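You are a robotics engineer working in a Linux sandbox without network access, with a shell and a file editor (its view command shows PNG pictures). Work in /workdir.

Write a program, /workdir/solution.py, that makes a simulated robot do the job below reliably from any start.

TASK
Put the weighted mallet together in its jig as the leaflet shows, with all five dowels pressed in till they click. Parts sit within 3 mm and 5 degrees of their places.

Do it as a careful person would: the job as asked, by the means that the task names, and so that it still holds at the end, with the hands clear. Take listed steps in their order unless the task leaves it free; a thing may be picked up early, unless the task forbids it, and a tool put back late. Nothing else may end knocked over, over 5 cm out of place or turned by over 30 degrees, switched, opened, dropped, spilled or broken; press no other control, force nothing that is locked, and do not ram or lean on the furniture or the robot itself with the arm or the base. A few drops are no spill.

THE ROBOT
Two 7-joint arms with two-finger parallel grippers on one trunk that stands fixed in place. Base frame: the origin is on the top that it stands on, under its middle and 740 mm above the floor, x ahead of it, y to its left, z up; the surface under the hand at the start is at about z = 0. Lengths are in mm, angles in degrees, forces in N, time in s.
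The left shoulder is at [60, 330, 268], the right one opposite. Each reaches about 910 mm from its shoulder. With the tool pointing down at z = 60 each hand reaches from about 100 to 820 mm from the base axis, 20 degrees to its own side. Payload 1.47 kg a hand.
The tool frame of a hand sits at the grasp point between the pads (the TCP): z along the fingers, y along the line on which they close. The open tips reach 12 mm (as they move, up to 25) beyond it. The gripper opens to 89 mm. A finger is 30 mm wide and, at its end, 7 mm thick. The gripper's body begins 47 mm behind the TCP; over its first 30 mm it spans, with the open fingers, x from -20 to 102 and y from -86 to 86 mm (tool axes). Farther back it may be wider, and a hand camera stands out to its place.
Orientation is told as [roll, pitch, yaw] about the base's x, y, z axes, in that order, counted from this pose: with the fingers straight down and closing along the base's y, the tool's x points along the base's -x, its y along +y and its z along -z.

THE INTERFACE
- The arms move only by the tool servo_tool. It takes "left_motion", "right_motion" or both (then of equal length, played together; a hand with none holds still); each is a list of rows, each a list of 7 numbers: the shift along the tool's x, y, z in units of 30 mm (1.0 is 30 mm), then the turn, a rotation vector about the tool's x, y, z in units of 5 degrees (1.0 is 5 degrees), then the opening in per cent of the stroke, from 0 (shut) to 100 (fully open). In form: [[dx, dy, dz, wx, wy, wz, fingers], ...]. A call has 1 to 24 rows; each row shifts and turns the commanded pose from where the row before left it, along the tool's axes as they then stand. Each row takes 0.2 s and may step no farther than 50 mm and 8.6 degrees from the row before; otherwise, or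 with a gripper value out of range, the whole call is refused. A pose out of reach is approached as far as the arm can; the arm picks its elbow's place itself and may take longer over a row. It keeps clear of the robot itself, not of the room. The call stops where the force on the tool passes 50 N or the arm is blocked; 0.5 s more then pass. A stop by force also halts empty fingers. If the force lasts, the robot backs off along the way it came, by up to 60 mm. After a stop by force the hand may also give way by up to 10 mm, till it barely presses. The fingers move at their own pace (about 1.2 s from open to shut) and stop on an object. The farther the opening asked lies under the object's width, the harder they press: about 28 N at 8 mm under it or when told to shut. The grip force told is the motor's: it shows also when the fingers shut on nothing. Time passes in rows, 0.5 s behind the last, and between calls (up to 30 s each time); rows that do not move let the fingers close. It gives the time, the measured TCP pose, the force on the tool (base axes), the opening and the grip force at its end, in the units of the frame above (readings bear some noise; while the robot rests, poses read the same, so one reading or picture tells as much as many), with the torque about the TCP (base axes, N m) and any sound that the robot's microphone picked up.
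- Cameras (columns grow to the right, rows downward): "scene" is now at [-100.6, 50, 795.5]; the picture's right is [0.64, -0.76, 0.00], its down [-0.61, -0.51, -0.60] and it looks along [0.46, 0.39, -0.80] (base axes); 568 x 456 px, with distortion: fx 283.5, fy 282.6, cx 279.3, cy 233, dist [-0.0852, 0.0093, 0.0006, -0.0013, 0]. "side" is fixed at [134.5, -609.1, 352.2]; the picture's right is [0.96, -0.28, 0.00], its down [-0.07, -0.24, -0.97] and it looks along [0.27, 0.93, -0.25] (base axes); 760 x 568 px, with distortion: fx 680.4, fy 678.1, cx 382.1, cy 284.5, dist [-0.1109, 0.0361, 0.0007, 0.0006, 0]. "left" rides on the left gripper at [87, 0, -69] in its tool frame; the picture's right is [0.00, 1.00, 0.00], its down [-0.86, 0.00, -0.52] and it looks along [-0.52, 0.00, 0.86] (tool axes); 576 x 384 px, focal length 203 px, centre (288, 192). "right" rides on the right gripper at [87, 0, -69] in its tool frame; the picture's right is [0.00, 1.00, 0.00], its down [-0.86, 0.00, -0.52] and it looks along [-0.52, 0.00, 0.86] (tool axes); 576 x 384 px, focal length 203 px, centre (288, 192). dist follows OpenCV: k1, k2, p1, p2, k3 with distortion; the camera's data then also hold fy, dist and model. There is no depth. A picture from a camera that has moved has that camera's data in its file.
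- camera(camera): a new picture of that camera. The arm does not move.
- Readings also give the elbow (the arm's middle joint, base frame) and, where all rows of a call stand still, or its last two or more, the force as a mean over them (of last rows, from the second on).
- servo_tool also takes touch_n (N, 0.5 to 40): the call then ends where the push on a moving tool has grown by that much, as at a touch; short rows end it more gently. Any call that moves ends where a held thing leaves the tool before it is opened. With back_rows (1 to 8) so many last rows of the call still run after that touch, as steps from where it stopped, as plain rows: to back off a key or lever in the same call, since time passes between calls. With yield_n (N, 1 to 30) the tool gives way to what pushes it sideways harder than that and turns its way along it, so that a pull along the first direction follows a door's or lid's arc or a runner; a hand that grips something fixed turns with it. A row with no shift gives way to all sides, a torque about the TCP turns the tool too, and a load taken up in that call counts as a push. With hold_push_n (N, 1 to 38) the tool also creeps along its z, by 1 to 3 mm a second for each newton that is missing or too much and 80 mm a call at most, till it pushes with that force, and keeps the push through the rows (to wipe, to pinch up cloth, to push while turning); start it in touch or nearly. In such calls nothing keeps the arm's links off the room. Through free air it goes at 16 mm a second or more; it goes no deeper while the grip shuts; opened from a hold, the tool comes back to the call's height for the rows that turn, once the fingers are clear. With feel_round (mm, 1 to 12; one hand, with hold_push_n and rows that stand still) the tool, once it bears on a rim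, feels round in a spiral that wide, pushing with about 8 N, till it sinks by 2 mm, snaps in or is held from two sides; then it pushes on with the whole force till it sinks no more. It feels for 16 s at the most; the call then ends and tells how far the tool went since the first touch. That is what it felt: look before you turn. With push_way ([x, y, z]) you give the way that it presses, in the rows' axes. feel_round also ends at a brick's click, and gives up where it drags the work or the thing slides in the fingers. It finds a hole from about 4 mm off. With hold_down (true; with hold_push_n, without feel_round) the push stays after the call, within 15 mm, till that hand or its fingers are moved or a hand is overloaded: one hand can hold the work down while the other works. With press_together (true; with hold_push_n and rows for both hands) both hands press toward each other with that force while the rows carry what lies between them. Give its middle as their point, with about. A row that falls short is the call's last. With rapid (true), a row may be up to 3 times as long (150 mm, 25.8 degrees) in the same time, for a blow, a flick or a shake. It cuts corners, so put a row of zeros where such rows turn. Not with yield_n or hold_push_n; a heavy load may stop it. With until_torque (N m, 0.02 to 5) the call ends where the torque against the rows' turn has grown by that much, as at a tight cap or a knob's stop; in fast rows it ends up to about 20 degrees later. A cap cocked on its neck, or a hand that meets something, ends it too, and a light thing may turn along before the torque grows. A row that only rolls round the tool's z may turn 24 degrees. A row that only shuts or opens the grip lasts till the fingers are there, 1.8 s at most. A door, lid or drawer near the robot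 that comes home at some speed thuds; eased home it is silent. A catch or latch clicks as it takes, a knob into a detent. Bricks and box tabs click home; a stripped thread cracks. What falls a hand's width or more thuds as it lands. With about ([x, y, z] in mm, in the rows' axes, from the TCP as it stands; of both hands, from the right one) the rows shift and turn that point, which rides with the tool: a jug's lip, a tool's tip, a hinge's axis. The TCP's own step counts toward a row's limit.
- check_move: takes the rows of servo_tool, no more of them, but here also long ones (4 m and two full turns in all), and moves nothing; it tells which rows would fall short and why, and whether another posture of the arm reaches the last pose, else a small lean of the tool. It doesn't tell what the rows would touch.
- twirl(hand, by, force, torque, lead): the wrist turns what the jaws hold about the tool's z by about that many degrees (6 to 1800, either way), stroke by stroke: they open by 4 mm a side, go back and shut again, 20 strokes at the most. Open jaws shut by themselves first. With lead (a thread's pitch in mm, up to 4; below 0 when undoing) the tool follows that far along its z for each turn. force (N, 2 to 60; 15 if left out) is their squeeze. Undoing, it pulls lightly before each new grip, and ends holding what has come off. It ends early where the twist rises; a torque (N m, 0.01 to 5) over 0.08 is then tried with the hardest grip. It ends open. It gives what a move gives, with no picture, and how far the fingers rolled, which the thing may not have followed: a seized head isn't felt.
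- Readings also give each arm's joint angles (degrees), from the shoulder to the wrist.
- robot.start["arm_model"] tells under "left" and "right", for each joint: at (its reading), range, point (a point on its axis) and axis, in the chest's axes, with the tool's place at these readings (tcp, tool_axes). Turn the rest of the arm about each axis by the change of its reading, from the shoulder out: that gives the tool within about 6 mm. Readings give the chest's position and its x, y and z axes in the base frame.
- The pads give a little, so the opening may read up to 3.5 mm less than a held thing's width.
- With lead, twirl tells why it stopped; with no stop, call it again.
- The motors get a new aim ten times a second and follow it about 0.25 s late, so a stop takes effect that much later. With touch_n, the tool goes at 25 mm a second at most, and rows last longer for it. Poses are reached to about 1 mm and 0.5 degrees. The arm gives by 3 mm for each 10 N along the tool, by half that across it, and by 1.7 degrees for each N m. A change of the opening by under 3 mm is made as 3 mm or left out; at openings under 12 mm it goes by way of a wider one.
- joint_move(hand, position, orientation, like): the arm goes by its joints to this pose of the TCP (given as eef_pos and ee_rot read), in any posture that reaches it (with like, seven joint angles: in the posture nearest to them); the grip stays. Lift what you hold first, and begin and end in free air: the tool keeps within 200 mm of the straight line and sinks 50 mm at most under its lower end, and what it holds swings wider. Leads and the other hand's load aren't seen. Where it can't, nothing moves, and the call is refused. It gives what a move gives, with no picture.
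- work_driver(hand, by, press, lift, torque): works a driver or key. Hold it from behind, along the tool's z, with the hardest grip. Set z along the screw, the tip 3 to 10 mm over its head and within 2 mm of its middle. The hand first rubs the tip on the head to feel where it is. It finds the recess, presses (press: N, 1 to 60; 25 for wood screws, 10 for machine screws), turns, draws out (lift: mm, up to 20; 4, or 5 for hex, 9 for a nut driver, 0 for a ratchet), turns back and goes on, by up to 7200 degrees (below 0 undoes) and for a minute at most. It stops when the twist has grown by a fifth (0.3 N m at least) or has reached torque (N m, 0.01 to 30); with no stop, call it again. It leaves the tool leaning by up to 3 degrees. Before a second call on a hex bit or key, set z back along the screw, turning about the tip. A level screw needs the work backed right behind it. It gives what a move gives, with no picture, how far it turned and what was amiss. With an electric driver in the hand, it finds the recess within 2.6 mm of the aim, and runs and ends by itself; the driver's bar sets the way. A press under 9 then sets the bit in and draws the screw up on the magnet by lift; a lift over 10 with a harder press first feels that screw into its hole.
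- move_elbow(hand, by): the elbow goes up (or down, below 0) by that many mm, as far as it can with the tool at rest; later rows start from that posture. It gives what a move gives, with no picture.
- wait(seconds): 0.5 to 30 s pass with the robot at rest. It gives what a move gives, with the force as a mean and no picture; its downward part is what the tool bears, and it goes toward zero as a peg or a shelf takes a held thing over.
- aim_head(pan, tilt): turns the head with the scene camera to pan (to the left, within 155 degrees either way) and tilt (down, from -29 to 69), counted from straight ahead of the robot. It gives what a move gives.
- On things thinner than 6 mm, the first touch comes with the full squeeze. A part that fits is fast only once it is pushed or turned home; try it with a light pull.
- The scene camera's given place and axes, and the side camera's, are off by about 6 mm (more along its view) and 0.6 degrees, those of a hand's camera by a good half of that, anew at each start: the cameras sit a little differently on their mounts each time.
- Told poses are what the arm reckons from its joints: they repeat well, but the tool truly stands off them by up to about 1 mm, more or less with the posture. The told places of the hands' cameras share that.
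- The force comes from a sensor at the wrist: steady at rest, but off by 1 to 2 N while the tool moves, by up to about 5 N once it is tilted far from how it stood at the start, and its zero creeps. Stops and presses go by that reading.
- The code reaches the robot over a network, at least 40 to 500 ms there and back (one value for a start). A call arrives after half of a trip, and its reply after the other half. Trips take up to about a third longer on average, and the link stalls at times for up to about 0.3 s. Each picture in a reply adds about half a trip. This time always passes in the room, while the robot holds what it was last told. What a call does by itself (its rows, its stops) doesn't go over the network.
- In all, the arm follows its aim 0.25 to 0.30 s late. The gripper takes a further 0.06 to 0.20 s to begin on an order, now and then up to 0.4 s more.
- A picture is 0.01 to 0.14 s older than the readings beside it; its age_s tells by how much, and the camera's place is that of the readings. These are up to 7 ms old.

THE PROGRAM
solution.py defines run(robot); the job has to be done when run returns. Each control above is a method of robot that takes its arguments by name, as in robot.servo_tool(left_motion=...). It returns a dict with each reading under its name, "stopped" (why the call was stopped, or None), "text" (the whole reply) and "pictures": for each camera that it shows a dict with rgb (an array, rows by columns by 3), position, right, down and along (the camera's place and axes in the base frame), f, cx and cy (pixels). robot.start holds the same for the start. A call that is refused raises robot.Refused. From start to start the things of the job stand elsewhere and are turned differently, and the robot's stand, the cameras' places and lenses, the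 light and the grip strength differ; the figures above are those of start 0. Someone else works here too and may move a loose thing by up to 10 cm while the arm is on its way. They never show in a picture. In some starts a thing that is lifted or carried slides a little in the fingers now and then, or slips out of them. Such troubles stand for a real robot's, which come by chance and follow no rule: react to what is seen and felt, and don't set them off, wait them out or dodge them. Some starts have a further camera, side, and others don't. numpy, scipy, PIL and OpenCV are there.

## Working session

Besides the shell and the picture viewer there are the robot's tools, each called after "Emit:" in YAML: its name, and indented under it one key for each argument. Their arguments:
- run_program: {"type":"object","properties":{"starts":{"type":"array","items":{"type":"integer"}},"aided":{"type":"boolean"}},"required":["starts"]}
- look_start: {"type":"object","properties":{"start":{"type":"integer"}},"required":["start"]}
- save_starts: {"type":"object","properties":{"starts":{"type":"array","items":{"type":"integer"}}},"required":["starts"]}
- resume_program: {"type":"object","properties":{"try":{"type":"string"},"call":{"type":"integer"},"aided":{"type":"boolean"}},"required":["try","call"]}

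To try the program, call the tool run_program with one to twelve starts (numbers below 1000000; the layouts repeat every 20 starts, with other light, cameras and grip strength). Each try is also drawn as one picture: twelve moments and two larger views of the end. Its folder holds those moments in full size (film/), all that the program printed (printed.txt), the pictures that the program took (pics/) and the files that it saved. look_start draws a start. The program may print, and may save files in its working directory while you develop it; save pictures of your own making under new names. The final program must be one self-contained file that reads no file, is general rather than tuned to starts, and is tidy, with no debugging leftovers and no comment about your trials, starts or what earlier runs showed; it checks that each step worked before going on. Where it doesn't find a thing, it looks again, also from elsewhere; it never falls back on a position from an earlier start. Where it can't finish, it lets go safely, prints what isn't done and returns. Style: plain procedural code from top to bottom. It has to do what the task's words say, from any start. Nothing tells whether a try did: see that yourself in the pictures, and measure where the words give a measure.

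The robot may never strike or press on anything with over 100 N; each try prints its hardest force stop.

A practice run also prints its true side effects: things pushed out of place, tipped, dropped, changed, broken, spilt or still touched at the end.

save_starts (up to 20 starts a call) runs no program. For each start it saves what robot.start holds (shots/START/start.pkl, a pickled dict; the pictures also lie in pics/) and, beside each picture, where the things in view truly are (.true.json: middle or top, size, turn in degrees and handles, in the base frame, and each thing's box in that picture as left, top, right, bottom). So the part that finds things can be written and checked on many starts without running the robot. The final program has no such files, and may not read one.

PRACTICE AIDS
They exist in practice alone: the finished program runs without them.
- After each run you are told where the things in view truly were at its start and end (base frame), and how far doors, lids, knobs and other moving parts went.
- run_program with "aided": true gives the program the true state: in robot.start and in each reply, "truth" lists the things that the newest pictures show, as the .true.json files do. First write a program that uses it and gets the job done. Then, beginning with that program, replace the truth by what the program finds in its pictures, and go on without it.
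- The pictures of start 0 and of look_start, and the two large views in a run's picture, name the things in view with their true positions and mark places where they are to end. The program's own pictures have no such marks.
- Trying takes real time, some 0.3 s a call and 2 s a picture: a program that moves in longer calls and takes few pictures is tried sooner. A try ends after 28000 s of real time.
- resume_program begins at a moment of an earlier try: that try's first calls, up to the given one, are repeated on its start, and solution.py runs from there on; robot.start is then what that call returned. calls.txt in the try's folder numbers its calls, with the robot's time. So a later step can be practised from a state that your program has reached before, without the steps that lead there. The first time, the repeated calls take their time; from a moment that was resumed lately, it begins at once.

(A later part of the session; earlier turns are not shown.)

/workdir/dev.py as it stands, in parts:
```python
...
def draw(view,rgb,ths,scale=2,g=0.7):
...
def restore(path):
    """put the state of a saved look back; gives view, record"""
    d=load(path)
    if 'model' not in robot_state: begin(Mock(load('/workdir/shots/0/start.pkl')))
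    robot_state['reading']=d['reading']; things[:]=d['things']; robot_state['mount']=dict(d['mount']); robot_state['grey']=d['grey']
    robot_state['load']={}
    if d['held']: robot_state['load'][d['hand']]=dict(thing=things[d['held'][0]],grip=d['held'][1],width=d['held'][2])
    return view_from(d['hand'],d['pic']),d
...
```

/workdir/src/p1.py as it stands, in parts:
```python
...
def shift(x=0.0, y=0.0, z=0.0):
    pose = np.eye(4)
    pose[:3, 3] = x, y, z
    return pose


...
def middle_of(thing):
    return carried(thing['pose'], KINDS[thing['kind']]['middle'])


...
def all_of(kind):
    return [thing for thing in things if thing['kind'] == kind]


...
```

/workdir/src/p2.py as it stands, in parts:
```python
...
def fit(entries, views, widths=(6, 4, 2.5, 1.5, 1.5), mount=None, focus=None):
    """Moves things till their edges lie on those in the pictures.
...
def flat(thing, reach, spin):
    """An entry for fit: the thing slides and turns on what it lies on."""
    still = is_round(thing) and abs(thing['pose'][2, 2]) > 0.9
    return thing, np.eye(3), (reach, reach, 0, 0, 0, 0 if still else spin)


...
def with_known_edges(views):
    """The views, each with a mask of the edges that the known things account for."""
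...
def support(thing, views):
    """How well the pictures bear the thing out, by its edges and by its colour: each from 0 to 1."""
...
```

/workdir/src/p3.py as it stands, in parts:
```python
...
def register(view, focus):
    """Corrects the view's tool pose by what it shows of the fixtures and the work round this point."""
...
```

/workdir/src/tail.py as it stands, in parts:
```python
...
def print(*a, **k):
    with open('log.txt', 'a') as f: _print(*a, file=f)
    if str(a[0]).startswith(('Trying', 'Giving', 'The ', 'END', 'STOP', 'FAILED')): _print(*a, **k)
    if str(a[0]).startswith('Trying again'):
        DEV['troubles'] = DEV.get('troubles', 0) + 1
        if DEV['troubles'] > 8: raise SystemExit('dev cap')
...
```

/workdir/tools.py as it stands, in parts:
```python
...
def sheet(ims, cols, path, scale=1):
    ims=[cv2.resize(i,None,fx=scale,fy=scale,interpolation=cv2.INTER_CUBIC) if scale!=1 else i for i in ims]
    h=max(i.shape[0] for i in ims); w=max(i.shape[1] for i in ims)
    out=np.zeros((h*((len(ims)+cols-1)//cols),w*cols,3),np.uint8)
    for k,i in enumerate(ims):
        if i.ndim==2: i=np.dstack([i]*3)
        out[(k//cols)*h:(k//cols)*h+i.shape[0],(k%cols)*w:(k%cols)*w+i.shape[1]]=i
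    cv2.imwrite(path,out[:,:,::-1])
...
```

Emit:
run_program:
  starts: [100,103,102,105,108,109,115,116,117,118,119,120]
  aided: true

```text
start 100: the program ran to its end; ended at 666 s after 468 calls; force stops 0; side effects: none; picture: runs/018_start100/film.png
truly, at the start (base frame, mm): marked cheek middle [168.0, 526.0, 9.0], turned 22.0 degrees; mallet handle middle [319.0, 396.0, 11.0], turned -91.0 degrees; red cheek middle [543.0, 465.0, 9.0], turned -174.0 degrees; core block middle [228.0, 48.0, 11.0], turned -129.0 degrees; brass weight middle [168.0, 139.0, 11.0], turned -4.0 degrees; core block middle [334.0, -29.0, 11.0], turned 80.0 degrees; brass weight middle [517.0, 70.0, 11.0], turned 36.0 degrees; dowel middle [308.0, 112.0, 31.0], turned -90.0 degrees; dowel middle [344.0, 68.0, 31.0], turned -90.0 degrees; dowel middle [380.0, 112.0, 31.0], turned -90.0 degrees; dowel middle [416.0, 68.0, 31.0], turned -90.0 degrees; dowel middle [452.0, 112.0, 31.0], turned -90.0 degrees; vice screw middle [376.0, -151.0, 18.0], turned -89.0 degrees; leaflet middle [669.0, 187.0, 133.0], turned -92.0 degrees; vice screw middle [376.0, -221.0, 18.0], turned -91.0 degrees; vice screw middle [376.0, -286.0, 18.0], turned -88.0 degrees
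truly, at the end (base frame, mm): marked cheek middle [465.0, 250.0, 17.0], turned 90.0 degrees; mallet handle middle [371.0, 250.0, 37.0], turned -90.0 degrees; red cheek middle [465.0, 250.0, 57.0], turned -90.0 degrees; core block middle [464.0, 291.0, 37.0], turned -90.0 degrees; brass weight middle [464.0, 292.0, 37.0], turned -9.0 degrees; core block middle [465.0, 209.0, 37.0], turned 90.0 degrees; brass weight middle [465.0, 209.0, 37.0], turned 30.0 degrees; dowel middle [445.0, 291.0, 39.0], turned -88.0 degrees; dowel middle [445.0, 209.0, 39.0], turned -79.0 degrees; dowel middle [465.0, 250.0, 39.0], turned -78.0 degrees; dowel middle [484.0, 291.0, 39.0], turned -89.0 degrees; dowel middle [484.0, 209.0, 39.0], turned -89.0 degrees; leaflet middle [669.0, 187.0, 133.0], turned -92.0 degrees; vice screw middle [376.0, -286.0, 18.0], turned -88.0 degrees; vice screw middle [376.0, -221.0, 18.0], turned -91.0 degrees; padauk socket knob middle [365.0, -632.0, 17.0], turned -68.0 degrees
The mallet is put together.
END [666s] real 539 looks 66

start 103: the program ran to its end; ended at 697 s after 457 calls; force stops 0; side effects: none; picture: runs/018_start103/film.png
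truly, at the start (base frame, mm): marked cheek middle [136.0, 576.0, 9.0], turned 6.0 degrees; mallet handle middle [374.0, 549.0, 11.0], turned -93.0 degrees; red cheek middle [321.0, 681.0, 9.0], turned -101.0 degrees; core block middle [278.0, 67.0, 11.0], turned -166.0 degrees; brass weight middle [169.0, 205.0, 11.0], turned 49.0 degrees; core block middle [464.0, 273.0, 11.0], turned 68.0 degrees; brass weight middle [443.0, 99.0, 11.0], turned -22.0 degrees; dowel middle [258.0, 262.0, 31.0], turned -90.0 degrees; dowel middle [294.0, 218.0, 31.0], turned -90.0 degrees; dowel middle [330.0, 262.0, 31.0], turned -90.0 degrees; dowel middle [366.0, 218.0, 31.0], turned -90.0 degrees; dowel middle [402.0, 262.0, 31.0], turned -90.0 degrees; leaflet middle [620.0, 422.0, 133.0], turned -90.0 degrees; vice screw middle [326.0, -1.0, 18.0], turned -89.0 degrees; vice screw middle [326.0, -71.0, 18.0], turned -91.0 degrees; vice screw middle [326.0, -136.0, 18.0], turned -88.0 degrees
truly, at the end (base frame, mm): marked cheek middle [414.0, 400.0, 17.0], turned 90.0 degrees; mallet handle middle [320.0, 400.0, 37.0], turned -90.0 degrees; red cheek middle [414.0, 400.0, 57.0], turned 90.0 degrees; core block middle [414.0, 441.0, 37.0], turned -90.0 degrees; brass weight middle [415.0, 442.0, 37.0], turned -127.0 degrees; core block middle [415.0, 359.0, 37.0], turned -90.0 degrees; brass weight middle [415.0, 359.0, 37.0], turned -20.0 degrees; dowel middle [395.0, 441.0, 39.0], turned -79.0 degrees; dowel middle [395.0, 359.0, 39.0], turned -90.0 degrees; dowel middle [414.0, 400.0, 38.0], turned -76.0 degrees; dowel middle [434.0, 441.0, 39.0], turned -81.0 degrees; dowel middle [434.0, 359.0, 39.0], turned -90.0 degrees; leaflet middle [620.0, 422.0, 133.0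], turned -90.0 degrees; padauk socket knob middle [315.0, -482.0, 17.0], turned -68.0 degrees; walnut socket knob middle [315.0, -618.0, 17.0], turned -79.0 degrees; leaflet middle [624.0, -310.0, 133.0], turned -90.0 degrees
The mallet is put together.
END [697s] real 542 looks 63

start 102: the program ran to its end; ended at 891 s after 534 calls; force stops 0; side effects: none; picture: runs/018_start102/film.png
truly, at the start (base frame, mm): marked cheek middle [121.0, 613.0, 9.0], turned -130.0 degrees; mallet handle middle [261.0, 489.0, 11.0], turned -85.0 degrees; red cheek middle [396.0, 596.0, 9.0], turned 153.0 degrees; core block middle [264.0, 105.0, 11.0], turned -23.0 degrees; brass weight middle [223.0, 196.0, 11.0], turned 105.0 degrees; core block middle [458.0, 67.0, 11.0], turned 140.0 degrees; brass weight middle [501.0, 252.0, 11.0], turned 93.0 degrees; dowel middle [308.0, 212.0, 31.0], turned -90.0 degrees; dowel middle [344.0, 168.0, 31.0], turned -90.0 degrees; dowel middle [380.0, 212.0, 31.0], turned -90.0 degrees; dowel middle [416.0, 168.0, 31.0], turned -90.0 degrees; dowel middle [452.0, 212.0, 31.0], turned -90.0 degrees; vice screw middle [376.0, -51.0, 18.0], turned -89.0 degrees; vice screw middle [376.0, -121.0, 18.0], turned -91.0 degrees; vice screw middle [376.0, -186.0, 18.0], turned -88.0 degrees; leaflet middle [663.0, 420.0, 133.0], turned -94.0 degrees
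truly, at the end (base frame, mm): marked cheek middle [465.0, 350.0, 17.0], turned -90.0 degrees; mallet handle middle [371.0, 350.0, 37.0], turned -90.0 degrees; red cheek middle [465.0, 351.0, 57.0], turned -89.0 degrees; core block middle [464.0, 392.0, 37.0], turned 90.0 degrees; brass weight middle [464.0, 392.0, 37.0], turned 100.0 degrees; core block middle [465.0, 310.0, 37.0], turned -90.0 degrees; brass weight middle [465.0, 309.0, 37.0], turned 96.0 degrees; dowel middle [445.0, 391.0, 38.0], turned -79.0 degrees; dowel middle [446.0, 309.0, 39.0], turned -89.0 degrees; dowel middle [465.0, 350.0, 38.0], turned -97.0 degrees; dowel middle [484.0, 392.0, 39.0], turned -89.0 degrees; dowel middle [485.0, 310.0, 39.0], turned -89.0 degrees; leaflet middle [663.0, 420.0, 133.0], turned -94.0 degrees; padauk socket knob middle [365.0, -532.0, 17.0], turned -68.0 degrees; vice screw middle [376.0, -186.0, 18.0], turned -88.0 degrees; walnut socket knob middle [365.0, -668.0, 17.0], turned -79.0 degrees
Trying again, as the weight slipped out of the fingers.
The mallet is put together.
END [891s] real 632 looks 75

start 105: the program ran to its end; ended at 869 s after 542 calls; force stops 0; side effects: none; picture: runs/018_start105/film.png
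truly, at the start (base frame, mm): marked cheek middle [213.0, 362.0, 9.0], turned -54.0 degrees; mallet handle middle [329.0, 242.0, 11.0], turned -93.0 degrees; red cheek middle [449.0, 376.0, 9.0], turned -90.0 degrees; core block middle [98.0, -188.0, 11.0], turned 160.0 degrees; brass weight middle [461.0, -37.0, 11.0], turned 1.0 degrees; core block middle [538.0, -184.0, 11.0], turned -159.0 degrees; brass weight middle [437.0, -109.0, 11.0], turned -121.0 degrees; dowel middle [258.0, -38.0, 31.0], turned -90.0 degrees; dowel middle [294.0, -82.0, 31.0], turned -90.0 degrees; dowel middle [330.0, -38.0, 31.0], turned -90.0 degrees; dowel middle [366.0, -82.0, 31.0], turned -90.0 degrees; dowel middle [402.0, -38.0, 31.0], turned -90.0 degrees; leaflet middle [601.0, 84.0, 133.0], turned -93.0 degrees; vice screw middle [326.0, -301.0, 18.0], turned -89.0 degrees; vice screw middle [326.0, -371.0, 18.0], turned -91.0 degrees
truly, at the end (base frame, mm): marked cheek middle [415.0, 100.0, 17.0], turned 90.0 degrees; mallet handle middle [321.0, 101.0, 37.0], turned -90.0 degrees; red cheek middle [416.0, 100.0, 57.0], turned 90.0 degrees; core block middle [415.0, 141.0, 37.0], turned 90.0 degrees; brass weight middle [417.0, 59.0, 37.0], turned -35.0 degrees; core block middle [416.0, 59.0, 37.0], turned -91.0 degrees; brass weight middle [415.0, 141.0, 37.0], turned -99.0 degrees; dowel middle [396.0, 141.0, 39.0], turned -80.0 degrees; dowel middle [396.0, 59.0, 39.0], turned -82.0 degrees; dowel middle [415.0, 100.0, 39.0], turned -78.0 degrees; dowel middle [435.0, 141.0, 39.0], turned -79.0 degrees; dowel middle [435.0, 59.0, 39.0], turned -90.0 degrees; leaflet middle [601.0, 84.0, 133.0], turned -93.0 degrees; vice screw middle [326.0, -436.0, 18.0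], turned -88.0 degrees; vice screw middle [326.0, -371.0, 18.0], turned -91.0 degrees; vice screw middle [326.0, -301.0, 18.0], turned -89.0 degrees
Trying again, as the fingers did not close on the marked cheek.
The mallet is put together.
END [870s] real 753 looks 66

start 108: the program ran to its end; ended at 942 s after 538 calls; force stops 0; side effects: none; picture: runs/018_start108/film.png
truly, at the start (base frame, mm): marked cheek middle [162.0, 474.0, 9.0], turned 44.0 degrees; mallet handle middle [391.0, 414.0, 11.0], turned -94.0 degrees; red cheek middle [434.0, 518.0, 9.0], turned 26.0 degrees; core block middle [162.0, 73.0, 11.0], turned 90.0 degrees; brass weight middle [327.0, -30.0, 11.0], turned -71.0 degrees; core block middle [572.0, 50.0, 11.0], turned 132.0 degrees; brass weight middle [500.0, 106.0, 11.0], turned 62.0 degrees; dowel middle [308.0, 112.0, 31.0], turned -90.0 degrees; dowel middle [344.0, 68.0, 31.0], turned -90.0 degrees; dowel middle [380.0, 112.0, 31.0], turned -90.0 degrees; dowel middle [416.0, 68.0, 31.0], turned -90.0 degrees; dowel middle [452.0, 112.0, 31.0], turned -90.0 degrees; vice screw middle [376.0, -151.0, 18.0], turned -89.0 degrees; vice screw middle [376.0, -221.0, 18.0], turned -91.0 degrees; leaflet middle [655.0, 333.0, 133.0], turned -94.0 degrees; vice screw middle [376.0, -286.0, 18.0], turned -88.0 degrees
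truly, at the end (base frame, mm): marked cheek middle [466.0, 251.0, 17.0], turned 90.0 degrees; mallet handle middle [371.0, 250.0, 37.0], turned -90.0 degrees; red cheek middle [466.0, 251.0, 57.0], turned 89.0 degrees; core block middle [466.0, 292.0, 37.0], turned 90.0 degrees; brass weight middle [466.0, 292.0, 37.0], turned -75.0 degrees; core block middle [465.0, 210.0, 37.0], turned -91.0 degrees; brass weight middle [465.0, 210.0, 37.0], turned 54.0 degrees; dowel middle [447.0, 292.0, 39.0], turned -88.0 degrees; dowel middle [446.0, 210.0, 39.0], turned -88.0 degrees; dowel middle [466.0, 251.0, 39.0], turned -88.0 degrees; dowel middle [486.0, 292.0, 39.0], turned -89.0 degrees; dowel middle [485.0, 210.0, 39.0], turned -120.0 degrees; leaflet middle [655.0, 333.0, 133.0], turned -94.0 degrees; vice screw middle [376.0, -286.0, 18.0], turned -88.0 degrees; vice screw middle [376.0, -221.0, 18.0], turned -91.0 degrees; padauk socket knob middle [365.0, -632.0, 17.0], turned -68.0 degrees
Trying again, as the fingers met something on their way down to the marked cheek.
Trying again, as the block slipped out of the fingers.
Trying again, as the block slipped out of the fingers.
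The mallet is put together.
END [942s] real 716 looks 78

start 109: the program ran to its end; ended at 852 s after 551 calls; force stops 0; side effects: none; picture: runs/018_start109/film.png
truly, at the start (base frame, mm): marked cheek middle [231.0, 488.0, 9.0], turned 155.0 degrees; mallet handle middle [349.0, 384.0, 11.0], turned -87.0 degrees; red cheek middle [491.0, 524.0, 9.0], turned -80.0 degrees; core block middle [318.0, -8.0, 11.0], turned 126.0 degrees; brass weight middle [217.0, -10.0, 11.0], turned -167.0 degrees; core block middle [583.0, -18.0, 11.0], turned -45.0 degrees; brass weight middle [539.0, 61.0, 11.0], turned 36.0 degrees; dowel middle [308.0, 112.0, 31.0], turned -90.0 degrees; dowel middle [344.0, 68.0, 31.0], turned -90.0 degrees; dowel middle [380.0, 112.0, 31.0], turned -90.0 degrees; dowel middle [416.0, 68.0, 31.0], turned -90.0 degrees; dowel middle [452.0, 112.0, 31.0], turned -90.0 degrees; vice screw middle [376.0, -151.0, 18.0], turned -89.0 degrees; vice screw middle [376.0, -221.0, 18.0], turned -91.0 degrees; vice screw middle [376.0, -286.0, 18.0], turned -88.0 degrees; leaflet middle [666.0, 341.0, 133.0], turned -94.0 degrees
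truly, at the end (base frame, mm): marked cheek middle [465.0, 250.0, 17.0], turned -90.0 degrees; mallet handle middle [370.0, 250.0, 37.0], turned -90.0 degrees; red cheek middle [465.0, 250.0, 57.0], turned 90.0 degrees; core block middle [464.0, 291.0, 37.0], turned -89.0 degrees; brass weight middle [464.0, 291.0, 37.0], turned -171.0 degrees; core block middle [465.0, 209.0, 37.0], turned 91.0 degrees; brass weight middle [465.0, 210.0, 37.0], turned 33.0 degrees; dowel middle [445.0, 291.0, 38.0], turned -80.0 degrees; dowel middle [446.0, 209.0, 38.0], turned -78.0 degrees; dowel middle [465.0, 250.0, 38.0], turned -76.0 degrees; dowel middle [484.0, 291.0, 38.0], turned -81.0 degrees; dowel middle [485.0, 209.0, 39.0], turned -90.0 degrees; leaflet middle [666.0, 341.0, 133.0], turned -94.0 degrees; vice screw middle [376.0, -286.0, 18.0], turned -88.0 degrees; vice screw middle [376.0, -221.0, 18.0], turned -91.0 degrees; padauk socket knob middle [365.0, -632.0, 17.0], turned -68.0 degrees
Trying again, as the dowel is not to be seen in its place.
The mallet is put together.
END [852s] real 662 looks 85

start 115: the program ran to its end; ended at 897 s after 482 calls; force stops 0; side effects: none; picture: runs/018_start115/film.png
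truly, at the start (base frame, mm): marked cheek middle [234.0, 378.0, 9.0], turned 179.0 degrees; mallet handle middle [310.0, 248.0, 11.0], turned -89.0 degrees; red cheek middle [387.0, 368.0, 9.0], turned 82.0 degrees; core block middle [285.0, -201.0, 11.0], turned -9.0 degrees; brass weight middle [179.0, -200.0, 11.0], turned -156.0 degrees; core block middle [398.0, -153.0, 11.0], turned 124.0 degrees; brass weight middle [149.0, -103.0, 11.0], turned -163.0 degrees; dowel middle [258.0, -38.0, 31.0], turned -90.0 degrees; dowel middle [294.0, -82.0, 31.0], turned -90.0 degrees; dowel middle [330.0, -38.0, 31.0], turned -90.0 degrees; dowel middle [366.0, -82.0, 31.0], turned -90.0 degrees; dowel middle [402.0, -38.0, 31.0], turned -90.0 degrees; leaflet middle [619.0, 116.0, 133.0], turned -89.0 degrees; vice screw middle [326.0, -301.0, 18.0], turned -89.0 degrees; vice screw middle [326.0, -371.0, 18.0], turned -91.0 degrees
truly, at the end (base frame, mm): marked cheek middle [414.0, 101.0, 17.0], turned -90.0 degrees; mallet handle middle [319.0, 100.0, 37.0], turned -90.0 degrees; red cheek middle [414.0, 101.0, 57.0], turned 91.0 degrees; core block middle [414.0, 142.0, 37.0], turned 90.0 degrees; brass weight middle [414.0, 60.0, 37.0], turned -153.0 degrees; core block middle [414.0, 60.0, 37.0], turned -90.0 degrees; brass weight middle [414.0, 142.0, 37.0], turned -166.0 degrees; dowel middle [394.0, 142.0, 39.0], turned -75.0 degrees; dowel middle [395.0, 60.0, 39.0], turned -76.0 degrees; dowel middle [414.0, 101.0, 39.0], turned -87.0 degrees; dowel middle [433.0, 142.0, 39.0], turned -76.0 degrees; dowel middle [434.0, 60.0, 39.0], turned -77.0 degrees; leaflet middle [619.0, 116.0, 133.0], turned -89.0 degrees; vice screw middle [326.0, -436.0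, 18.0], turned -88.0 degrees; vice screw middle [326.0, -371.0, 18.0], turned -91.0 degrees; vice screw middle [326.0, -301.0, 18.0], turned -89.0 degrees
The mallet is put together.
END [897s] real 713 looks 69

start 116: the program ran to its end; ended at 681 s after 477 calls; force stops 0; side effects: none; picture: runs/018_start116/film.png
truly, at the start (base frame, mm): marked cheek middle [215.0, 410.0, 9.0], turned -17.0 degrees; mallet handle middle [422.0, 311.0, 11.0], turned -96.0 degrees; red cheek middle [424.0, 424.0, 9.0], turned 85.0 degrees; core block middle [151.0, -7.0, 11.0], turned -90.0 degrees; brass weight middle [257.0, -38.0, 11.0], turned -91.0 degrees; core block middle [189.0, -235.0, 11.0], turned 49.0 degrees; brass weight middle [435.0, -130.0, 11.0], turned 142.0 degrees; dowel middle [308.0, 12.0, 31.0], turned -90.0 degrees; dowel middle [344.0, -32.0, 31.0], turned -90.0 degrees; dowel middle [380.0, 12.0, 31.0], turned -90.0 degrees; dowel middle [416.0, -32.0, 31.0], turned -90.0 degrees; dowel middle [452.0, 12.0, 31.0], turned -90.0 degrees; vice screw middle [376.0, -251.0, 18.0], turned -89.0 degrees; leaflet middle [673.0, 87.0, 133.0], turned -88.0 degrees; vice screw middle [376.0, -321.0, 18.0], turned -91.0 degrees; vice screw middle [376.0, -386.0, 18.0], turned -88.0 degrees
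truly, at the end (base frame, mm): marked cheek middle [465.0, 150.0, 17.0], turned 90.0 degrees; mallet handle middle [371.0, 150.0, 37.0], turned -90.0 degrees; red cheek middle [465.0, 151.0, 57.0], turned 90.0 degrees; core block middle [465.0, 192.0, 37.0], turned 90.0 degrees; brass weight middle [465.0, 192.0, 37.0], turned -92.0 degrees; core block middle [465.0, 110.0, 37.0], turned 90.0 degrees; brass weight middle [465.0, 110.0, 37.0], turned 149.0 degrees; dowel middle [445.0, 191.0, 39.0], turned -89.0 degrees; dowel middle [446.0, 109.0, 39.0], turned -89.0 degrees; dowel middle [465.0, 150.0, 38.0], turned -89.0 degrees; dowel middle [484.0, 192.0, 39.0], turned -90.0 degrees; dowel middle [485.0, 109.0, 39.0], turned -89.0 degrees; leaflet middle [673.0, 87.0, 133.0], turned -88.0 degrees; vice screw middle [376.0, -386.0, 18.0], turned -88.0 degrees; vice screw middle [376.0, -321.0, 18.0], turned -91.0 degrees; vice screw middle [376.0, -251.0, 18.0], turned -89.0 degrees
The mallet is put together.
END [681s] real 522 looks 65

start 117: the program ran to its end; ended at 744 s after 478 calls; force stops 0; side effects: none; picture: runs/018_start117/film.png
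truly, at the start (base frame, mm): marked cheek middle [255.0, 324.0, 9.0], turned -14.0 degrees; mallet handle middle [371.0, 225.0, 11.0], turned -91.0 degrees; red cheek middle [398.0, 391.0, 9.0], turned -94.0 degrees; core block middle [187.0, -119.0, 11.0], turned -16.0 degrees; brass weight middle [440.0, -164.0, 11.0], turned -64.0 degrees; core block middle [567.0, -138.0, 11.0], turned 83.0 degrees; brass weight middle [123.0, -19.0, 11.0], turned 51.0 degrees; dowel middle [308.0, -38.0, 31.0], turned -90.0 degrees; dowel middle [344.0, -82.0, 31.0], turned -90.0 degrees; dowel middle [380.0, -38.0, 31.0], turned -90.0 degrees; dowel middle [416.0, -82.0, 31.0], turned -90.0 degrees; dowel middle [452.0, -38.0, 31.0], turned -90.0 degrees; vice screw middle [376.0, -301.0, 18.0], turned -89.0 degrees; leaflet middle [672.0, 131.0, 133.0], turned -90.0 degrees; vice screw middle [376.0, -371.0, 18.0], turned -91.0 degrees; vice screw middle [376.0, -436.0, 18.0], turned -88.0 degrees
truly, at the end (base frame, mm): marked cheek middle [465.0, 101.0, 17.0], turned 90.0 degrees; mallet handle middle [371.0, 100.0, 37.0], turned -90.0 degrees; red cheek middle [464.0, 101.0, 57.0], turned -90.0 degrees; core block middle [465.0, 142.0, 37.0], turned 90.0 degrees; brass weight middle [464.0, 59.0, 37.0], turned -60.0 degrees; core block middle [465.0, 59.0, 37.0], turned 90.0 degrees; brass weight middle [465.0, 143.0, 37.0], turned 58.0 degrees; dowel middle [445.0, 142.0, 39.0], turned -91.0 degrees; dowel middle [445.0, 60.0, 39.0], turned -79.0 degrees; dowel middle [465.0, 101.0, 39.0], turned -90.0 degrees; dowel middle [484.0, 142.0, 39.0], turned -91.0 degrees; dowel middle [484.0, 60.0, 39.0], turned -89.0 degrees; leaflet middle [672.0, 131.0, 133.0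], turned -90.0 degrees; vice screw middle [376.0, -436.0, 18.0], turned -88.0 degrees; vice screw middle [376.0, -371.0, 18.0], turned -91.0 degrees; vice screw middle [376.0, -301.0, 18.0], turned -89.0 degrees
The mallet is put together.
END [744s] real 570 looks 63

start 118: the program ran to its end; ended at 861 s after 535 calls; force stops 0; side effects: none; picture: runs/018_start118/film.png
truly, at the start (base frame, mm): marked cheek middle [153.0, 143.0, 9.0], turned -102.0 degrees; mallet handle middle [377.0, 252.0, 11.0], turned -95.0 degrees; red cheek middle [450.0, 376.0, 9.0], turned -107.0 degrees; core block middle [155.0, -202.0, 11.0], turned -126.0 degrees; brass weight middle [210.0, -118.0, 11.0], turned -36.0 degrees; core block middle [457.0, -201.0, 11.0], turned 72.0 degrees; brass weight middle [632.0, -207.0, 11.0], turned -33.0 degrees; dowel middle [308.0, -38.0, 31.0], turned -90.0 degrees; dowel middle [344.0, -82.0, 31.0], turned -90.0 degrees; dowel middle [380.0, -38.0, 31.0], turned -90.0 degrees; dowel middle [416.0, -82.0, 31.0], turned -90.0 degrees; dowel middle [452.0, -38.0, 31.0], turned -90.0 degrees; vice screw middle [376.0, -301.0, 18.0], turned -89.0 degrees; vice screw middle [376.0, -371.0, 18.0], turned -91.0 degrees; vice screw middle [376.0, -436.0, 18.0], turned -88.0 degrees; leaflet middle [659.0, 134.0, 133.0], turned -96.0 degrees
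truly, at the end (base frame, mm): marked cheek middle [465.0, 100.0, 17.0], turned -90.0 degrees; mallet handle middle [371.0, 100.0, 37.0], turned -90.0 degrees; red cheek middle [466.0, 100.0, 57.0], turned 90.0 degrees; core block middle [466.0, 141.0, 37.0], turned -90.0 degrees; brass weight middle [465.0, 141.0, 37.0], turned -30.0 degrees; core block middle [465.0, 59.0, 37.0], turned 90.0 degrees; brass weight middle [466.0, 59.0, 37.0], turned -34.0 degrees; dowel middle [446.0, 141.0, 39.0], turned -89.0 degrees; dowel middle [446.0, 59.0, 39.0], turned -78.0 degrees; dowel middle [466.0, 100.0, 39.0], turned -89.0 degrees; dowel middle [485.0, 141.0, 39.0], turned -89.0 degrees; dowel middle [485.0, 59.0, 39.0], turned -80.0 degrees; leaflet middle [659.0, 134.0, 133.0], turned -96.0 degrees; vice screw middle [376.0, -436.0, 18.0], turned -88.0 degrees; vice screw middle [376.0, -371.0, 18.0], turned -91.0 degrees; vice screw middle [376.0, -301.0, 18.0], turned -89.0 degrees
Trying again, as the weight is not where it was.
Trying again, as the weight is not where it was.
The mallet is put together.
END [861s] real 705 looks 77

start 119: the program ran to its end; ended at 1377 s after 697 calls; force stops 0; side effects: none; picture: runs/018_start119/film.png
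truly, at the start (base frame, mm): marked cheek middle [171.0, 458.0, 9.0], turned 110.0 degrees; mallet handle middle [368.0, 357.0, 11.0], turned -97.0 degrees; red cheek middle [461.0, 496.0, 9.0], turned -26.0 degrees; core block middle [277.0, -49.0, 11.0], turned 85.0 degrees; brass weight middle [282.0, -134.0, 11.0], turned -51.0 degrees; core block middle [237.0, 32.0, 11.0], turned 178.0 degrees; brass weight middle [473.0, -82.0, 11.0], turned 125.0 degrees; dowel middle [308.0, 62.0, 31.0], turned -90.0 degrees; dowel middle [344.0, 18.0, 31.0], turned -90.0 degrees; dowel middle [380.0, 62.0, 31.0], turned -90.0 degrees; dowel middle [416.0, 18.0, 31.0], turned -90.0 degrees; dowel middle [452.0, 62.0, 31.0], turned -90.0 degrees; vice screw middle [376.0, -201.0, 18.0], turned -89.0 degrees; vice screw middle [376.0, -271.0, 18.0], turned -91.0 degrees; leaflet middle [647.0, 145.0, 133.0], turned -97.0 degrees; vice screw middle [376.0, -336.0, 18.0], turned -88.0 degrees
truly, at the end (base frame, mm): marked cheek middle [465.0, 200.0, 17.0], turned 90.0 degrees; mallet handle middle [370.0, 200.0, 37.0], turned -90.0 degrees; red cheek middle [466.0, 200.0, 57.0], turned 90.0 degrees; core block middle [465.0, 159.0, 37.0], turned 90.0 degrees; brass weight middle [465.0, 241.0, 37.0], turned -57.0 degrees; core block middle [465.0, 241.0, 37.0], turned -90.0 degrees; brass weight middle [465.0, 159.0, 37.0], turned -9.0 degrees; dowel middle [445.0, 241.0, 39.0], turned -89.0 degrees; dowel middle [446.0, 159.0, 39.0], turned -90.0 degrees; dowel middle [465.0, 200.0, 38.0], turned -78.0 degrees; dowel middle [484.0, 241.0, 39.0], turned -89.0 degrees; dowel middle [485.0, 159.0, 39.0], turned -89.0 degrees; leaflet middle [647.0, 145.0, 133.0],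 turned -97.0 degrees; vice screw middle [376.0, -336.0, 18.0], turned -88.0 degrees; vice screw middle [376.0, -271.0, 18.0], turned -91.0 degrees; vice screw middle [376.0, -201.0, 18.0], turned -89.0 degrees
Trying again, as the marked cheek slipped out of the fingers.
Trying again, as the weight slipped out of the fingers.
Trying again, as the weight slipped out of the fingers.
The mallet is put together.
END [1377s] real 872 looks 116

start 120: the program ran to its end; ended at 710 s after 471 calls; force stops 0; side effects: none; picture: runs/018_start120/film.png
truly, at the start (base frame, mm): marked cheek middle [168.0, 526.0, 9.0], turned 22.0 degrees; mallet handle middle [319.0, 396.0, 11.0], turned -91.0 degrees; red cheek middle [543.0, 465.0, 9.0], turned -174.0 degrees; core block middle [228.0, 48.0, 11.0], turned -129.0 degrees; brass weight middle [168.0, 139.0, 11.0], turned -4.0 degrees; core block middle [334.0, -29.0, 11.0], turned 80.0 degrees; brass weight middle [517.0, 70.0, 11.0], turned 36.0 degrees; dowel middle [308.0, 112.0, 31.0], turned -90.0 degrees; dowel middle [344.0, 68.0, 31.0], turned -90.0 degrees; dowel middle [380.0, 112.0, 31.0], turned -90.0 degrees; dowel middle [416.0, 68.0, 31.0], turned -90.0 degrees; dowel middle [452.0, 112.0, 31.0], turned -90.0 degrees; leaflet middle [669.0, 187.0, 133.0], turned -92.0 degrees; vice screw middle [376.0, -151.0, 18.0], turned -89.0 degrees; vice screw middle [376.0, -221.0, 18.0], turned -91.0 degrees
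truly, at the end (base frame, mm): marked cheek middle [465.0, 250.0, 17.0], turned 90.0 degrees; mallet handle middle [371.0, 250.0, 37.0], turned -90.0 degrees; red cheek middle [466.0, 250.0, 57.0], turned -90.0 degrees; core block middle [465.0, 291.0, 37.0], turned -90.0 degrees; brass weight middle [465.0, 291.0, 37.0], turned -9.0 degrees; core block middle [465.0, 210.0, 37.0], turned 90.0 degrees; brass weight middle [465.0, 209.0, 37.0], turned 30.0 degrees; dowel middle [446.0, 291.0, 39.0], turned -80.0 degrees; dowel middle [445.0, 209.0, 40.0], turned -90.0 degrees; dowel middle [465.0, 250.0, 39.0], turned -90.0 degrees; dowel middle [485.0, 291.0, 39.0], turned -90.0 degrees; dowel middle [484.0, 209.0, 39.0], turned -90.0 degrees; leaflet middle [669.0, 187.0, 133.0], turned -92.0 degrees; vice screw middle [376.0, -286.0, 18.0], turned -88.0 degrees; vice screw middle [376.0, -221.0, 18.0], turned -91.0 degrees; padauk socket knob middle [365.0, -632.0, 17.0], turned -68.0 degrees
The mallet is put together.
END [710s] real 513 looks 64
```

```bash
cd /workdir; for r in runs/018_*; do echo -n "${r:5} snaps $(grep -c ' snap' $r/log.txt) last: $(grep 'pushed' $r/log.txt | tail -1 | sed 's/.*clicks//') | per dowel: "; awk '/^STEP/{if(n)printf "%s ",c; n=1} /pushed/{c=$NF} END{print ""}' $r/log.txt; done; grep -h centr runs/018_*/log.txt | paste - - | awk '{gsub(/[\[\],]/,""); if ($2*$2+$3*$3>1.2) print}' ; grep -v "^ *$" runs/018_start109/log.txt | cut -c1-190 | grep -v "jm " | grep -B14 -A22 "not to be seen"
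```

```text
018_start100 snaps 5 last:  5 | per dowel:  1 2 3 4 5 5 5 5 5 5 
018_start102 snaps 5 last:  5 | per dowel:  1 2 3 4 5 5 5 5 5 5 
018_start103 snaps 5 last:  5 | per dowel:  1 2 3 4 5 5 5 5 5 5 
018_start105 snaps 5 last:  5 | per dowel:  1 2 3 4 5 5 5 5 5 5 
018_start108 snaps 5 last:  5 | per dowel:  1 2 3 4 5 5 5 5 5 5 
018_start109 snaps 5 last:  5 | per dowel:  1 2 3 4 5 5 5 5 5 5 
018_start115 snaps 5 last:  5 | per dowel:  1 2 3 4 5 5 5 5 5 5 
018_start116 snaps 5 last:  5 | per dowel:  1 2 3 4 5 5 5 5 5 5 
018_start117 snaps 5 last:  5 | per dowel:  1 2 3 4 5 5 5 5 5 5 
018_start118 snaps 5 last:  5 | per dowel:  1 2 3 4 5 5 5 5 5 5 
018_start119 snaps 5 last:  5 | per dowel:  1 2 3 4 5 5 5 5 5 5 
018_start120 snaps 5 last:  5 | per dowel:  1 2 3 4 5 5 5 5 5 5 
  centring -2.0 0.9	  centred -1.8 1.4
  centring -1.0 -0.5	  centred -0.1 -0.6
  centring 0.5 -2.4	  centred -0.8 -0.8
  centring -2.0 2.5	  centred -1.2 2.4
  centring -0.2 -1.1	  centred -0.2 -1.1
  centring 1.3 2.3	  centred 0.3 -0.1
    look 28 aim_at [332s]
  grip 0.66 d [0.2, -0.1, -0.2] rot [0.0, 0.4, -0.0] reg [-0.4, 0.5, 0.3] dowel [482.4, 293.7, 60.1] yaw 0.9 tilt 0.3 | err [-0.6, 1.7, 1.1] ttilt 0
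    look 29 aim_at [335s]
  grip 0.68 d [0.1, -0.0, -0.2] rot [0.0, 0.1, 0.0] reg [-0.5, 0.7, 0.1] dowel [482.9, 292.6, 60.3] yaw 0.4 tilt 0.5 | err [-0.1, 1.6, 1.3] ttilt 1
    servo [483.4, 292.5, 84.7] aim [482.7, 292.8, 74.7] F [-0.2, 0.2, 0.1] gap 10.1  stopped in row 6 (left hand): the force on the tool changed by as much
    servo [485.8, 290.8, 77.0] aim [482.7, 292.8, 84.7] F [0.0, 0.5, 0.5] gap 10.1  FEEL stopped in row 3 (left hand): it sank and bears again, or is held from
    servo [485.9, 290.8, 77.0] aim [485.8, 290.8, 74.8] F [-0.1, 0.4, 0.5] gap 10.1  stopped in row 2 (left hand): the force on the tool changed by as much
  lowered True height 7.2 (release 5, entry 14)
  pushed to 11 N: tcp z 76.2 clicks 3
    servo [483.3, 292.7, 95.7] aim [482.6, 293.0, 84.4] F [-0.6, -0.5, 1.1] gap 0.0  stopped in row 8 (left hand): the force on the tool changed by as much
    servo [481.4, 293.0, 88.9] aim [479.1, 293.1, 83.7] F [-0.4, 0.1, 9.9] gap 0.0 snap 
  pushed to 28 N: tcp z 89.2 clicks 4
  pressed 28: felt -1.2
    look 30 inspect [372s]
Trying again, as the dowel is not to be seen in its place.
  seek dowel [482.8, 292.0, 50.5] yaw 0.8 tilt 0.1 | err [-2.2, 2.0, 11.5] ttilt 1 [372s]
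    look 31 look_at [376s]
    look 32 look_at [380s]
    look 33 look_at [383s]
  anyhow 150 0.36 (3 views) dowel [484.3, 291.1, 39.7] yaw 0.8 tilt 0.3 | err [-0.7, 1.1, 0.7] ttilt 1
  anyhow 150 0.26 (3 views) dowel [588.0, 434.1, 54.4] yaw 0.5 tilt 21.8 | err [103.0, 144.1, 15.4] ttilt 1
    look 34 look_at [394s]
    look 35 look_at [398s]
    look 36 look_at [401s]
  anyhow 24 0.32 (3 views) dowel [484.1, 291.7, 38.6] yaw 0.8 tilt 0.2 | err [-0.9, 1.7, -0.4] ttilt 1
    look 37 look_at [408s]
    look 38 look_at [411s]
    look 39 look_at [415s]
    look 40 look_at [421s]
    look 41 look_at [424s]
    look 42 look_at [427s]
    look 43 look_at [434s]
    look 44 look_at [438s]
    look 45 look_at [443s]
    look 46 look_at [448s]
  anyhow 430 0.42 (16 views) dowel [484.6, 290.3, 39.3] yaw 0.8 tilt 0.4 | err [-0.4, 0.3, 0.3] ttilt 1
  anyhow 430 0.16 (16 views) dowel [456.1, -193.7, 10.3] yaw -84.4 tilt 106.0 | err [4.1, -305.7, -20.7] ttilt 0
```

```bash
cd /workdir && grep -v "^ *$" runs/018_start118/log.txt | cut -c1-170 | grep -v "jm " | grep -B4 -A16 "not where it was" | head -60; echo; grep -v "^ *$" runs/018_start105/log.txt | cut -c1-170 | grep -v "jm " | grep -B4 -A5 "did not close"
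```

```text
  pick left spare [356.0, 46.0, 16.0] head -15 tilt 25 w 20+12 tcp [-4.1, 1.1, 35.1]
    servo [351.4, 46.7, 50.2] aim [351.4, 47.2, 48.1] F [-0.5, 0.0, 1.1] gap 20.0  stopped in row 12 (left hand): the force on the tool changed by as muc
    look 54 line_up_over [665s]
  confirm False [0.26, 0.0, 0.0] weight [355.6, 46.1, 26.5] yaw 0.1 tilt 0.0 | err [0.6, 0.1, -0.5] ttilt 0
Trying again, as the weight is not where it was.
  seek weight [355.6, 46.1, 26.5] yaw 0.1 tilt 0.0 | err [0.6, 0.1, -0.5] ttilt 0 [665s]
    look 55 look_at [669s]
    look 56 look_at [673s]
    look 57 look_at [677s]
  anyhow 150 0.63 (3 views) weight [355.7, 46.1, 26.5] yaw 0.0 tilt 0.0 | err [0.7, 0.1, -0.5] ttilt 0
  anyhow 150 0.08 (3 views) weight [466.8, 58.7, 38.7] yaw -0.2 tilt 0.1 | err [0.8, -82.3, 1.7] ttilt 0
    look 58 look_at [687s]
    look 59 look_at [691s]
    look 60 look_at [694s]
  anyhow 24 0.63 (3 views) weight [355.5, 46.3, 26.5] yaw 0.0 tilt 0.0 | err [0.5, 0.3, -0.5] ttilt 0
  seek found weight [355.5, 46.3, 26.5] yaw 0.0 tilt 0.0 | err [0.5, 0.3, -0.5] ttilt 0
    look 61 line_up_over [701s]
  confirm False [0.21, 0.0, 0.0] weight [355.5, 46.3, 26.5] yaw 0.0 tilt 0.0 | err [0.5, 0.3, -0.5] ttilt 0
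Trying again, as the weight is not where it was.
  seek weight [355.5, 46.3, 26.5] yaw 0.0 tilt 0.0 | err [0.5, 0.3, -0.5] ttilt 0 [701s]
    look 62 look_at [705s]
    look 63 look_at [708s]
    look 64 look_at [712s]
  anyhow 150 0.63 (3 views) weight [355.6, 46.0, 26.5] yaw 0.0 tilt 0.0 | err [0.6, -0.0, -0.5] ttilt 0
  anyhow 150 0.08 (3 views) weight [466.5, 58.9, 39.2] yaw -0.2 tilt 0.1 | err [0.5, -82.1, 2.2] ttilt 0
    look 65 look_at [722s]
    look 66 look_at [725s]
    look 67 look_at [729s]
  anyhow 24 0.61 (3 views) weight [355.6, 46.0, 26.5] yaw 0.0 tilt 0.0 | err [0.6, 0.0, -0.5] ttilt 0
  anyhow 24 0.05 (3 views) weight [361.2, 62.0, 55.9] yaw 0.2 tilt 14.4 | err [6.2, 16.0, 28.9] ttilt 0
  seek found weight [355.6, 46.0, 26.5] yaw 0.0 tilt 0.0 | err [0.6, 0.0, -0.5] ttilt 0
    look 68 line_up_over [736s]
  confirm True [0.32, 0.0, 0.0] weight [355.8, 46.1, 26.5] yaw 0.0 tilt 0.0 | err [0.8, 0.1, -0.5] ttilt 0
  pick left final head 0 tilt 0 w 20+12 tcp [0.0, 0.0, 34.1]
    look 69 aim_at [749s]

STEP ('marked cheek', 0, 0) [55s] real 144
    look 8 line_up_over [82s]
  confirm True [0.8, 0.76, 0.27] marked cheek [212.4, 361.6, 9.0] yaw 35.9 tilt 0.0 | err [-0.6, -0.4, 0.0] dyaw -0.1 ttilt 0
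  pick left final head -54 tilt 10 w 58.0+12 tcp [-0.0, 20.4, 29.4]
Trying again, as the fingers did not close on the marked cheek.
  planning took 6
    look 9 line_up_over [104s]
  confirm True [0.8, 0.76, 0.28] marked cheek [212.6, 361.6, 9.0] yaw 35.9 tilt 0.0 | err [-0.4, -0.4, 0.0] dyaw -0.1 ttilt 0
  pick left spare [305.0, 101.0, 16.0] head -54 tilt 12 w 58.0+12 tcp [0.0, -1.3, 26.8]
    servo [306.6, 100.8, 42.3] aim [306.2, 100.5, 39.8] F [0.9, -0.1, 0.1] gap 58.1  stopped in row 12 (left hand): the force on the tool changed by as muc
```

```bash
cd /workdir && python - <<'E'
exec(open('/workdir/dev.py').read())
ims=[]
for p,crop in (('runs/018_start109/v030.pkl',(200,376,130,290)),('runs/018_start118/v054.pkl',(200,376,130,290)),('runs/018_start118/v061.pkl',(200,376,130,290))):
    v,d=restore(p)
    for marks in (0,1):
        im=draw(v,d['pic']['rgb'],things if marks else [],2)
        ims.append(np.ascontiguousarray(im[crop[2]*2:crop[3]*2,crop[0]*2:crop[1]*2]))
sheet(ims[0::2]+ims[1::2],3,'v/a.png')
E
sed -n 36,52p runs/018_start105/calls.txt | cut -c1-200
```

```text
36 81.7 s camera
37 84.5 s servo_tool
38 85.5 s servo_tool
39 88.0 s servo_tool
40 89.2 s servo_tool
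41 90.4 s servo_tool
42 91.8 s servo_tool
43 93.0 s servo_tool
44 101.4 s joint_move
45 103.0 s joint_move
46 104.0 s wait
47 104.1 s camera
48 110.3 s servo_tool
49 111.3 s servo_tool
50 114.3 s servo_tool
51 116.3 s servo_tool
52 117.9 s servo_tool
```

View /workdir/v/a.png

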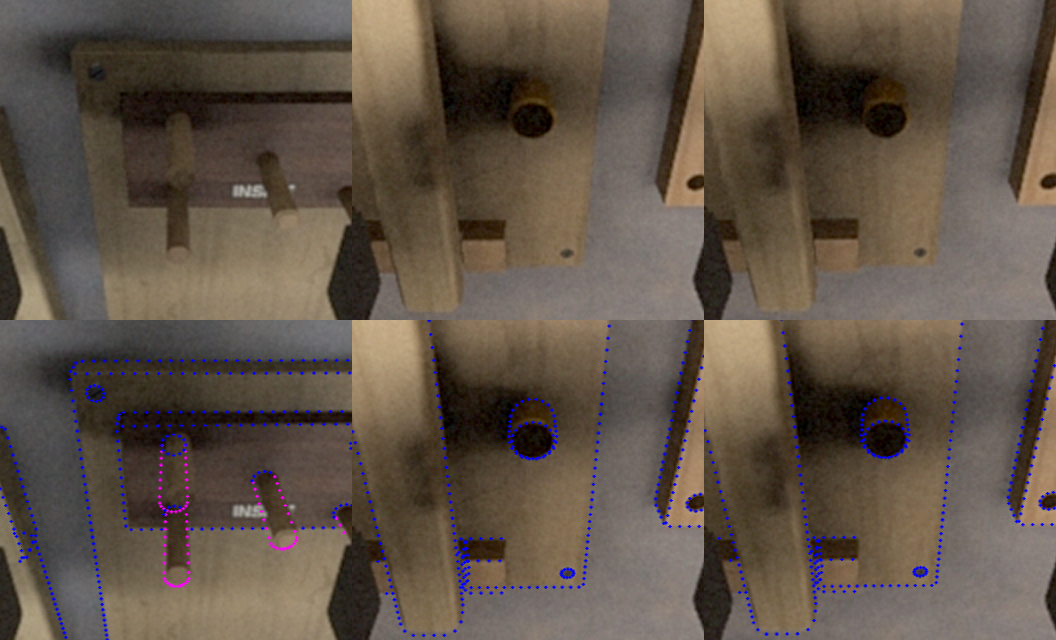

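```bash
cd /workdir && cat > t26.py <<'E'
exec(open('/workdir/dev.py').read())
import glob,re,collections
S=collections.defaultdict(list)
for f in glob.glob('runs/01[3-8]_*/log.txt')+glob.glob('runs/01[3-5]_*/printed.txt'):
    for l in open(f):
        m=re.match(r'  confirm (\w+) \[([\d.]+).*?\] ([a-z ]+) \[.*err \[(.*?)\]',l)
        if m and np.linalg.norm(eval('['+m[4]+']'))<4: S['confirm '+m[3]].append(float(m[2]))
        m=re.match(r'  inspect \S+ (\[.*?\]) off \[.*?\] ([a-z ]+) \[',l)
        if m: S['inspect '+m[2]].append(max(eval(m[1])))
        m=re.match(r'  grip ([\d.]+) .*reg \[.*?\] ([a-z ]+) \[',l)
        if m: S['grip '+m[2]].append(float(m[1]))
for k in sorted(S): v=np.sort(S[k]); print(f'{k:22s} n={len(v)} low',v[:6],'median',np.median(v))
for p in ('runs/018_start118/v054.pkl','runs/018_start118/v061.pkl','runs/018_start118/v068.pkl'):
    v,d=restore(p); w=[t for t in all_of('weight') if not t.get('fixed')][0]
    w['lost']=True; vs=with_known_edges([register(v,middle_of(w))]); a=dict(kind='weight',pose=w['pose']); fit([flat(a,3,3)],vs); print(np.round(support(a,vs),2),end=' elsewhere ')
    for dx,dy in ((40,0),(-40,0),(70,10),(0,20),(-30,20)):
        a=dict(kind='weight',pose=shift(dx,dy)@w['pose']); fit([flat(a,3,3)],vs); print(np.round(support(a,vs),2),end=' ')
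    print()
E
python t26.py
```

```text
confirm block          n=87 low [0.77 0.78 0.8  0.81 0.81 0.81] median 0.88
confirm dowel          n=196 low [0.49 0.49 0.5  0.51 0.51 0.52] median 0.69
confirm handle         n=39 low [0.56 0.63 0.64 0.64 0.65 0.67] median 0.71
confirm marked cheek   n=62 low [0.62 0.64 0.65 0.66 0.68 0.7 ] median 0.815
confirm red cheek      n=39 low [0.74 0.77 0.78 0.8  0.81 0.81] median 0.86
confirm weight         n=88 low [0.21 0.26 0.26 0.32 0.37 0.38] median 0.65
grip block             n=178 low [0.61 0.63 0.64 0.65 0.65 0.65] median 0.76
grip dowel             n=484 low [0.33 0.45 0.53 0.53 0.53 0.54] median 0.715
grip handle            n=81 low [0.65 0.68 0.68 0.69 0.69 0.69] median 0.72
grip marked cheek      n=92 low [0.56 0.58 0.59 0.61 0.61 0.61] median 0.76
grip red cheek         n=83 low [0.69 0.69 0.7  0.7  0.7  0.7 ] median 0.81
grip weight            n=187 low [0.41 0.44 0.45 0.47 0.47 0.48] median 0.67
inspect block          n=72 low [0.68 0.7  0.71 0.71 0.72 0.72] median 0.8
inspect dowel          n=181 low [0.33 0.34 0.35 0.36 0.36 0.37] median 0.61
inspect handle         n=36 low [0.54 0.6  0.6  0.61 0.61 0.62] median 0.665
inspect marked cheek   n=38 low [0.72 0.73 0.74 0.76 0.76 0.76] median 0.815
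inspect red cheek      n=36 low [0.65 0.65 0.65 0.65 0.65 0.66] median 0.75
inspect weight         n=141 low [0.34 0.36 0.49 0.49 0.49 0.51] median 0.69
[0.56 0.2 ] elsewhere [0.17 0.07] [0.14 0.09] [0.15 0.04] [0.19 0.06] [0.15 0.08] 
[0.57 0.15] elsewhere [0.16 0.08] [0.12 0.09] [0.14 0.04] [0.19 0.06] [0.13 0.08] 
[0.58 0.24] elsewhere [0.16 0.07] [0.14 0.08] [0.15 0.04] [0.21 0.09] [0.19 0.08] 
```

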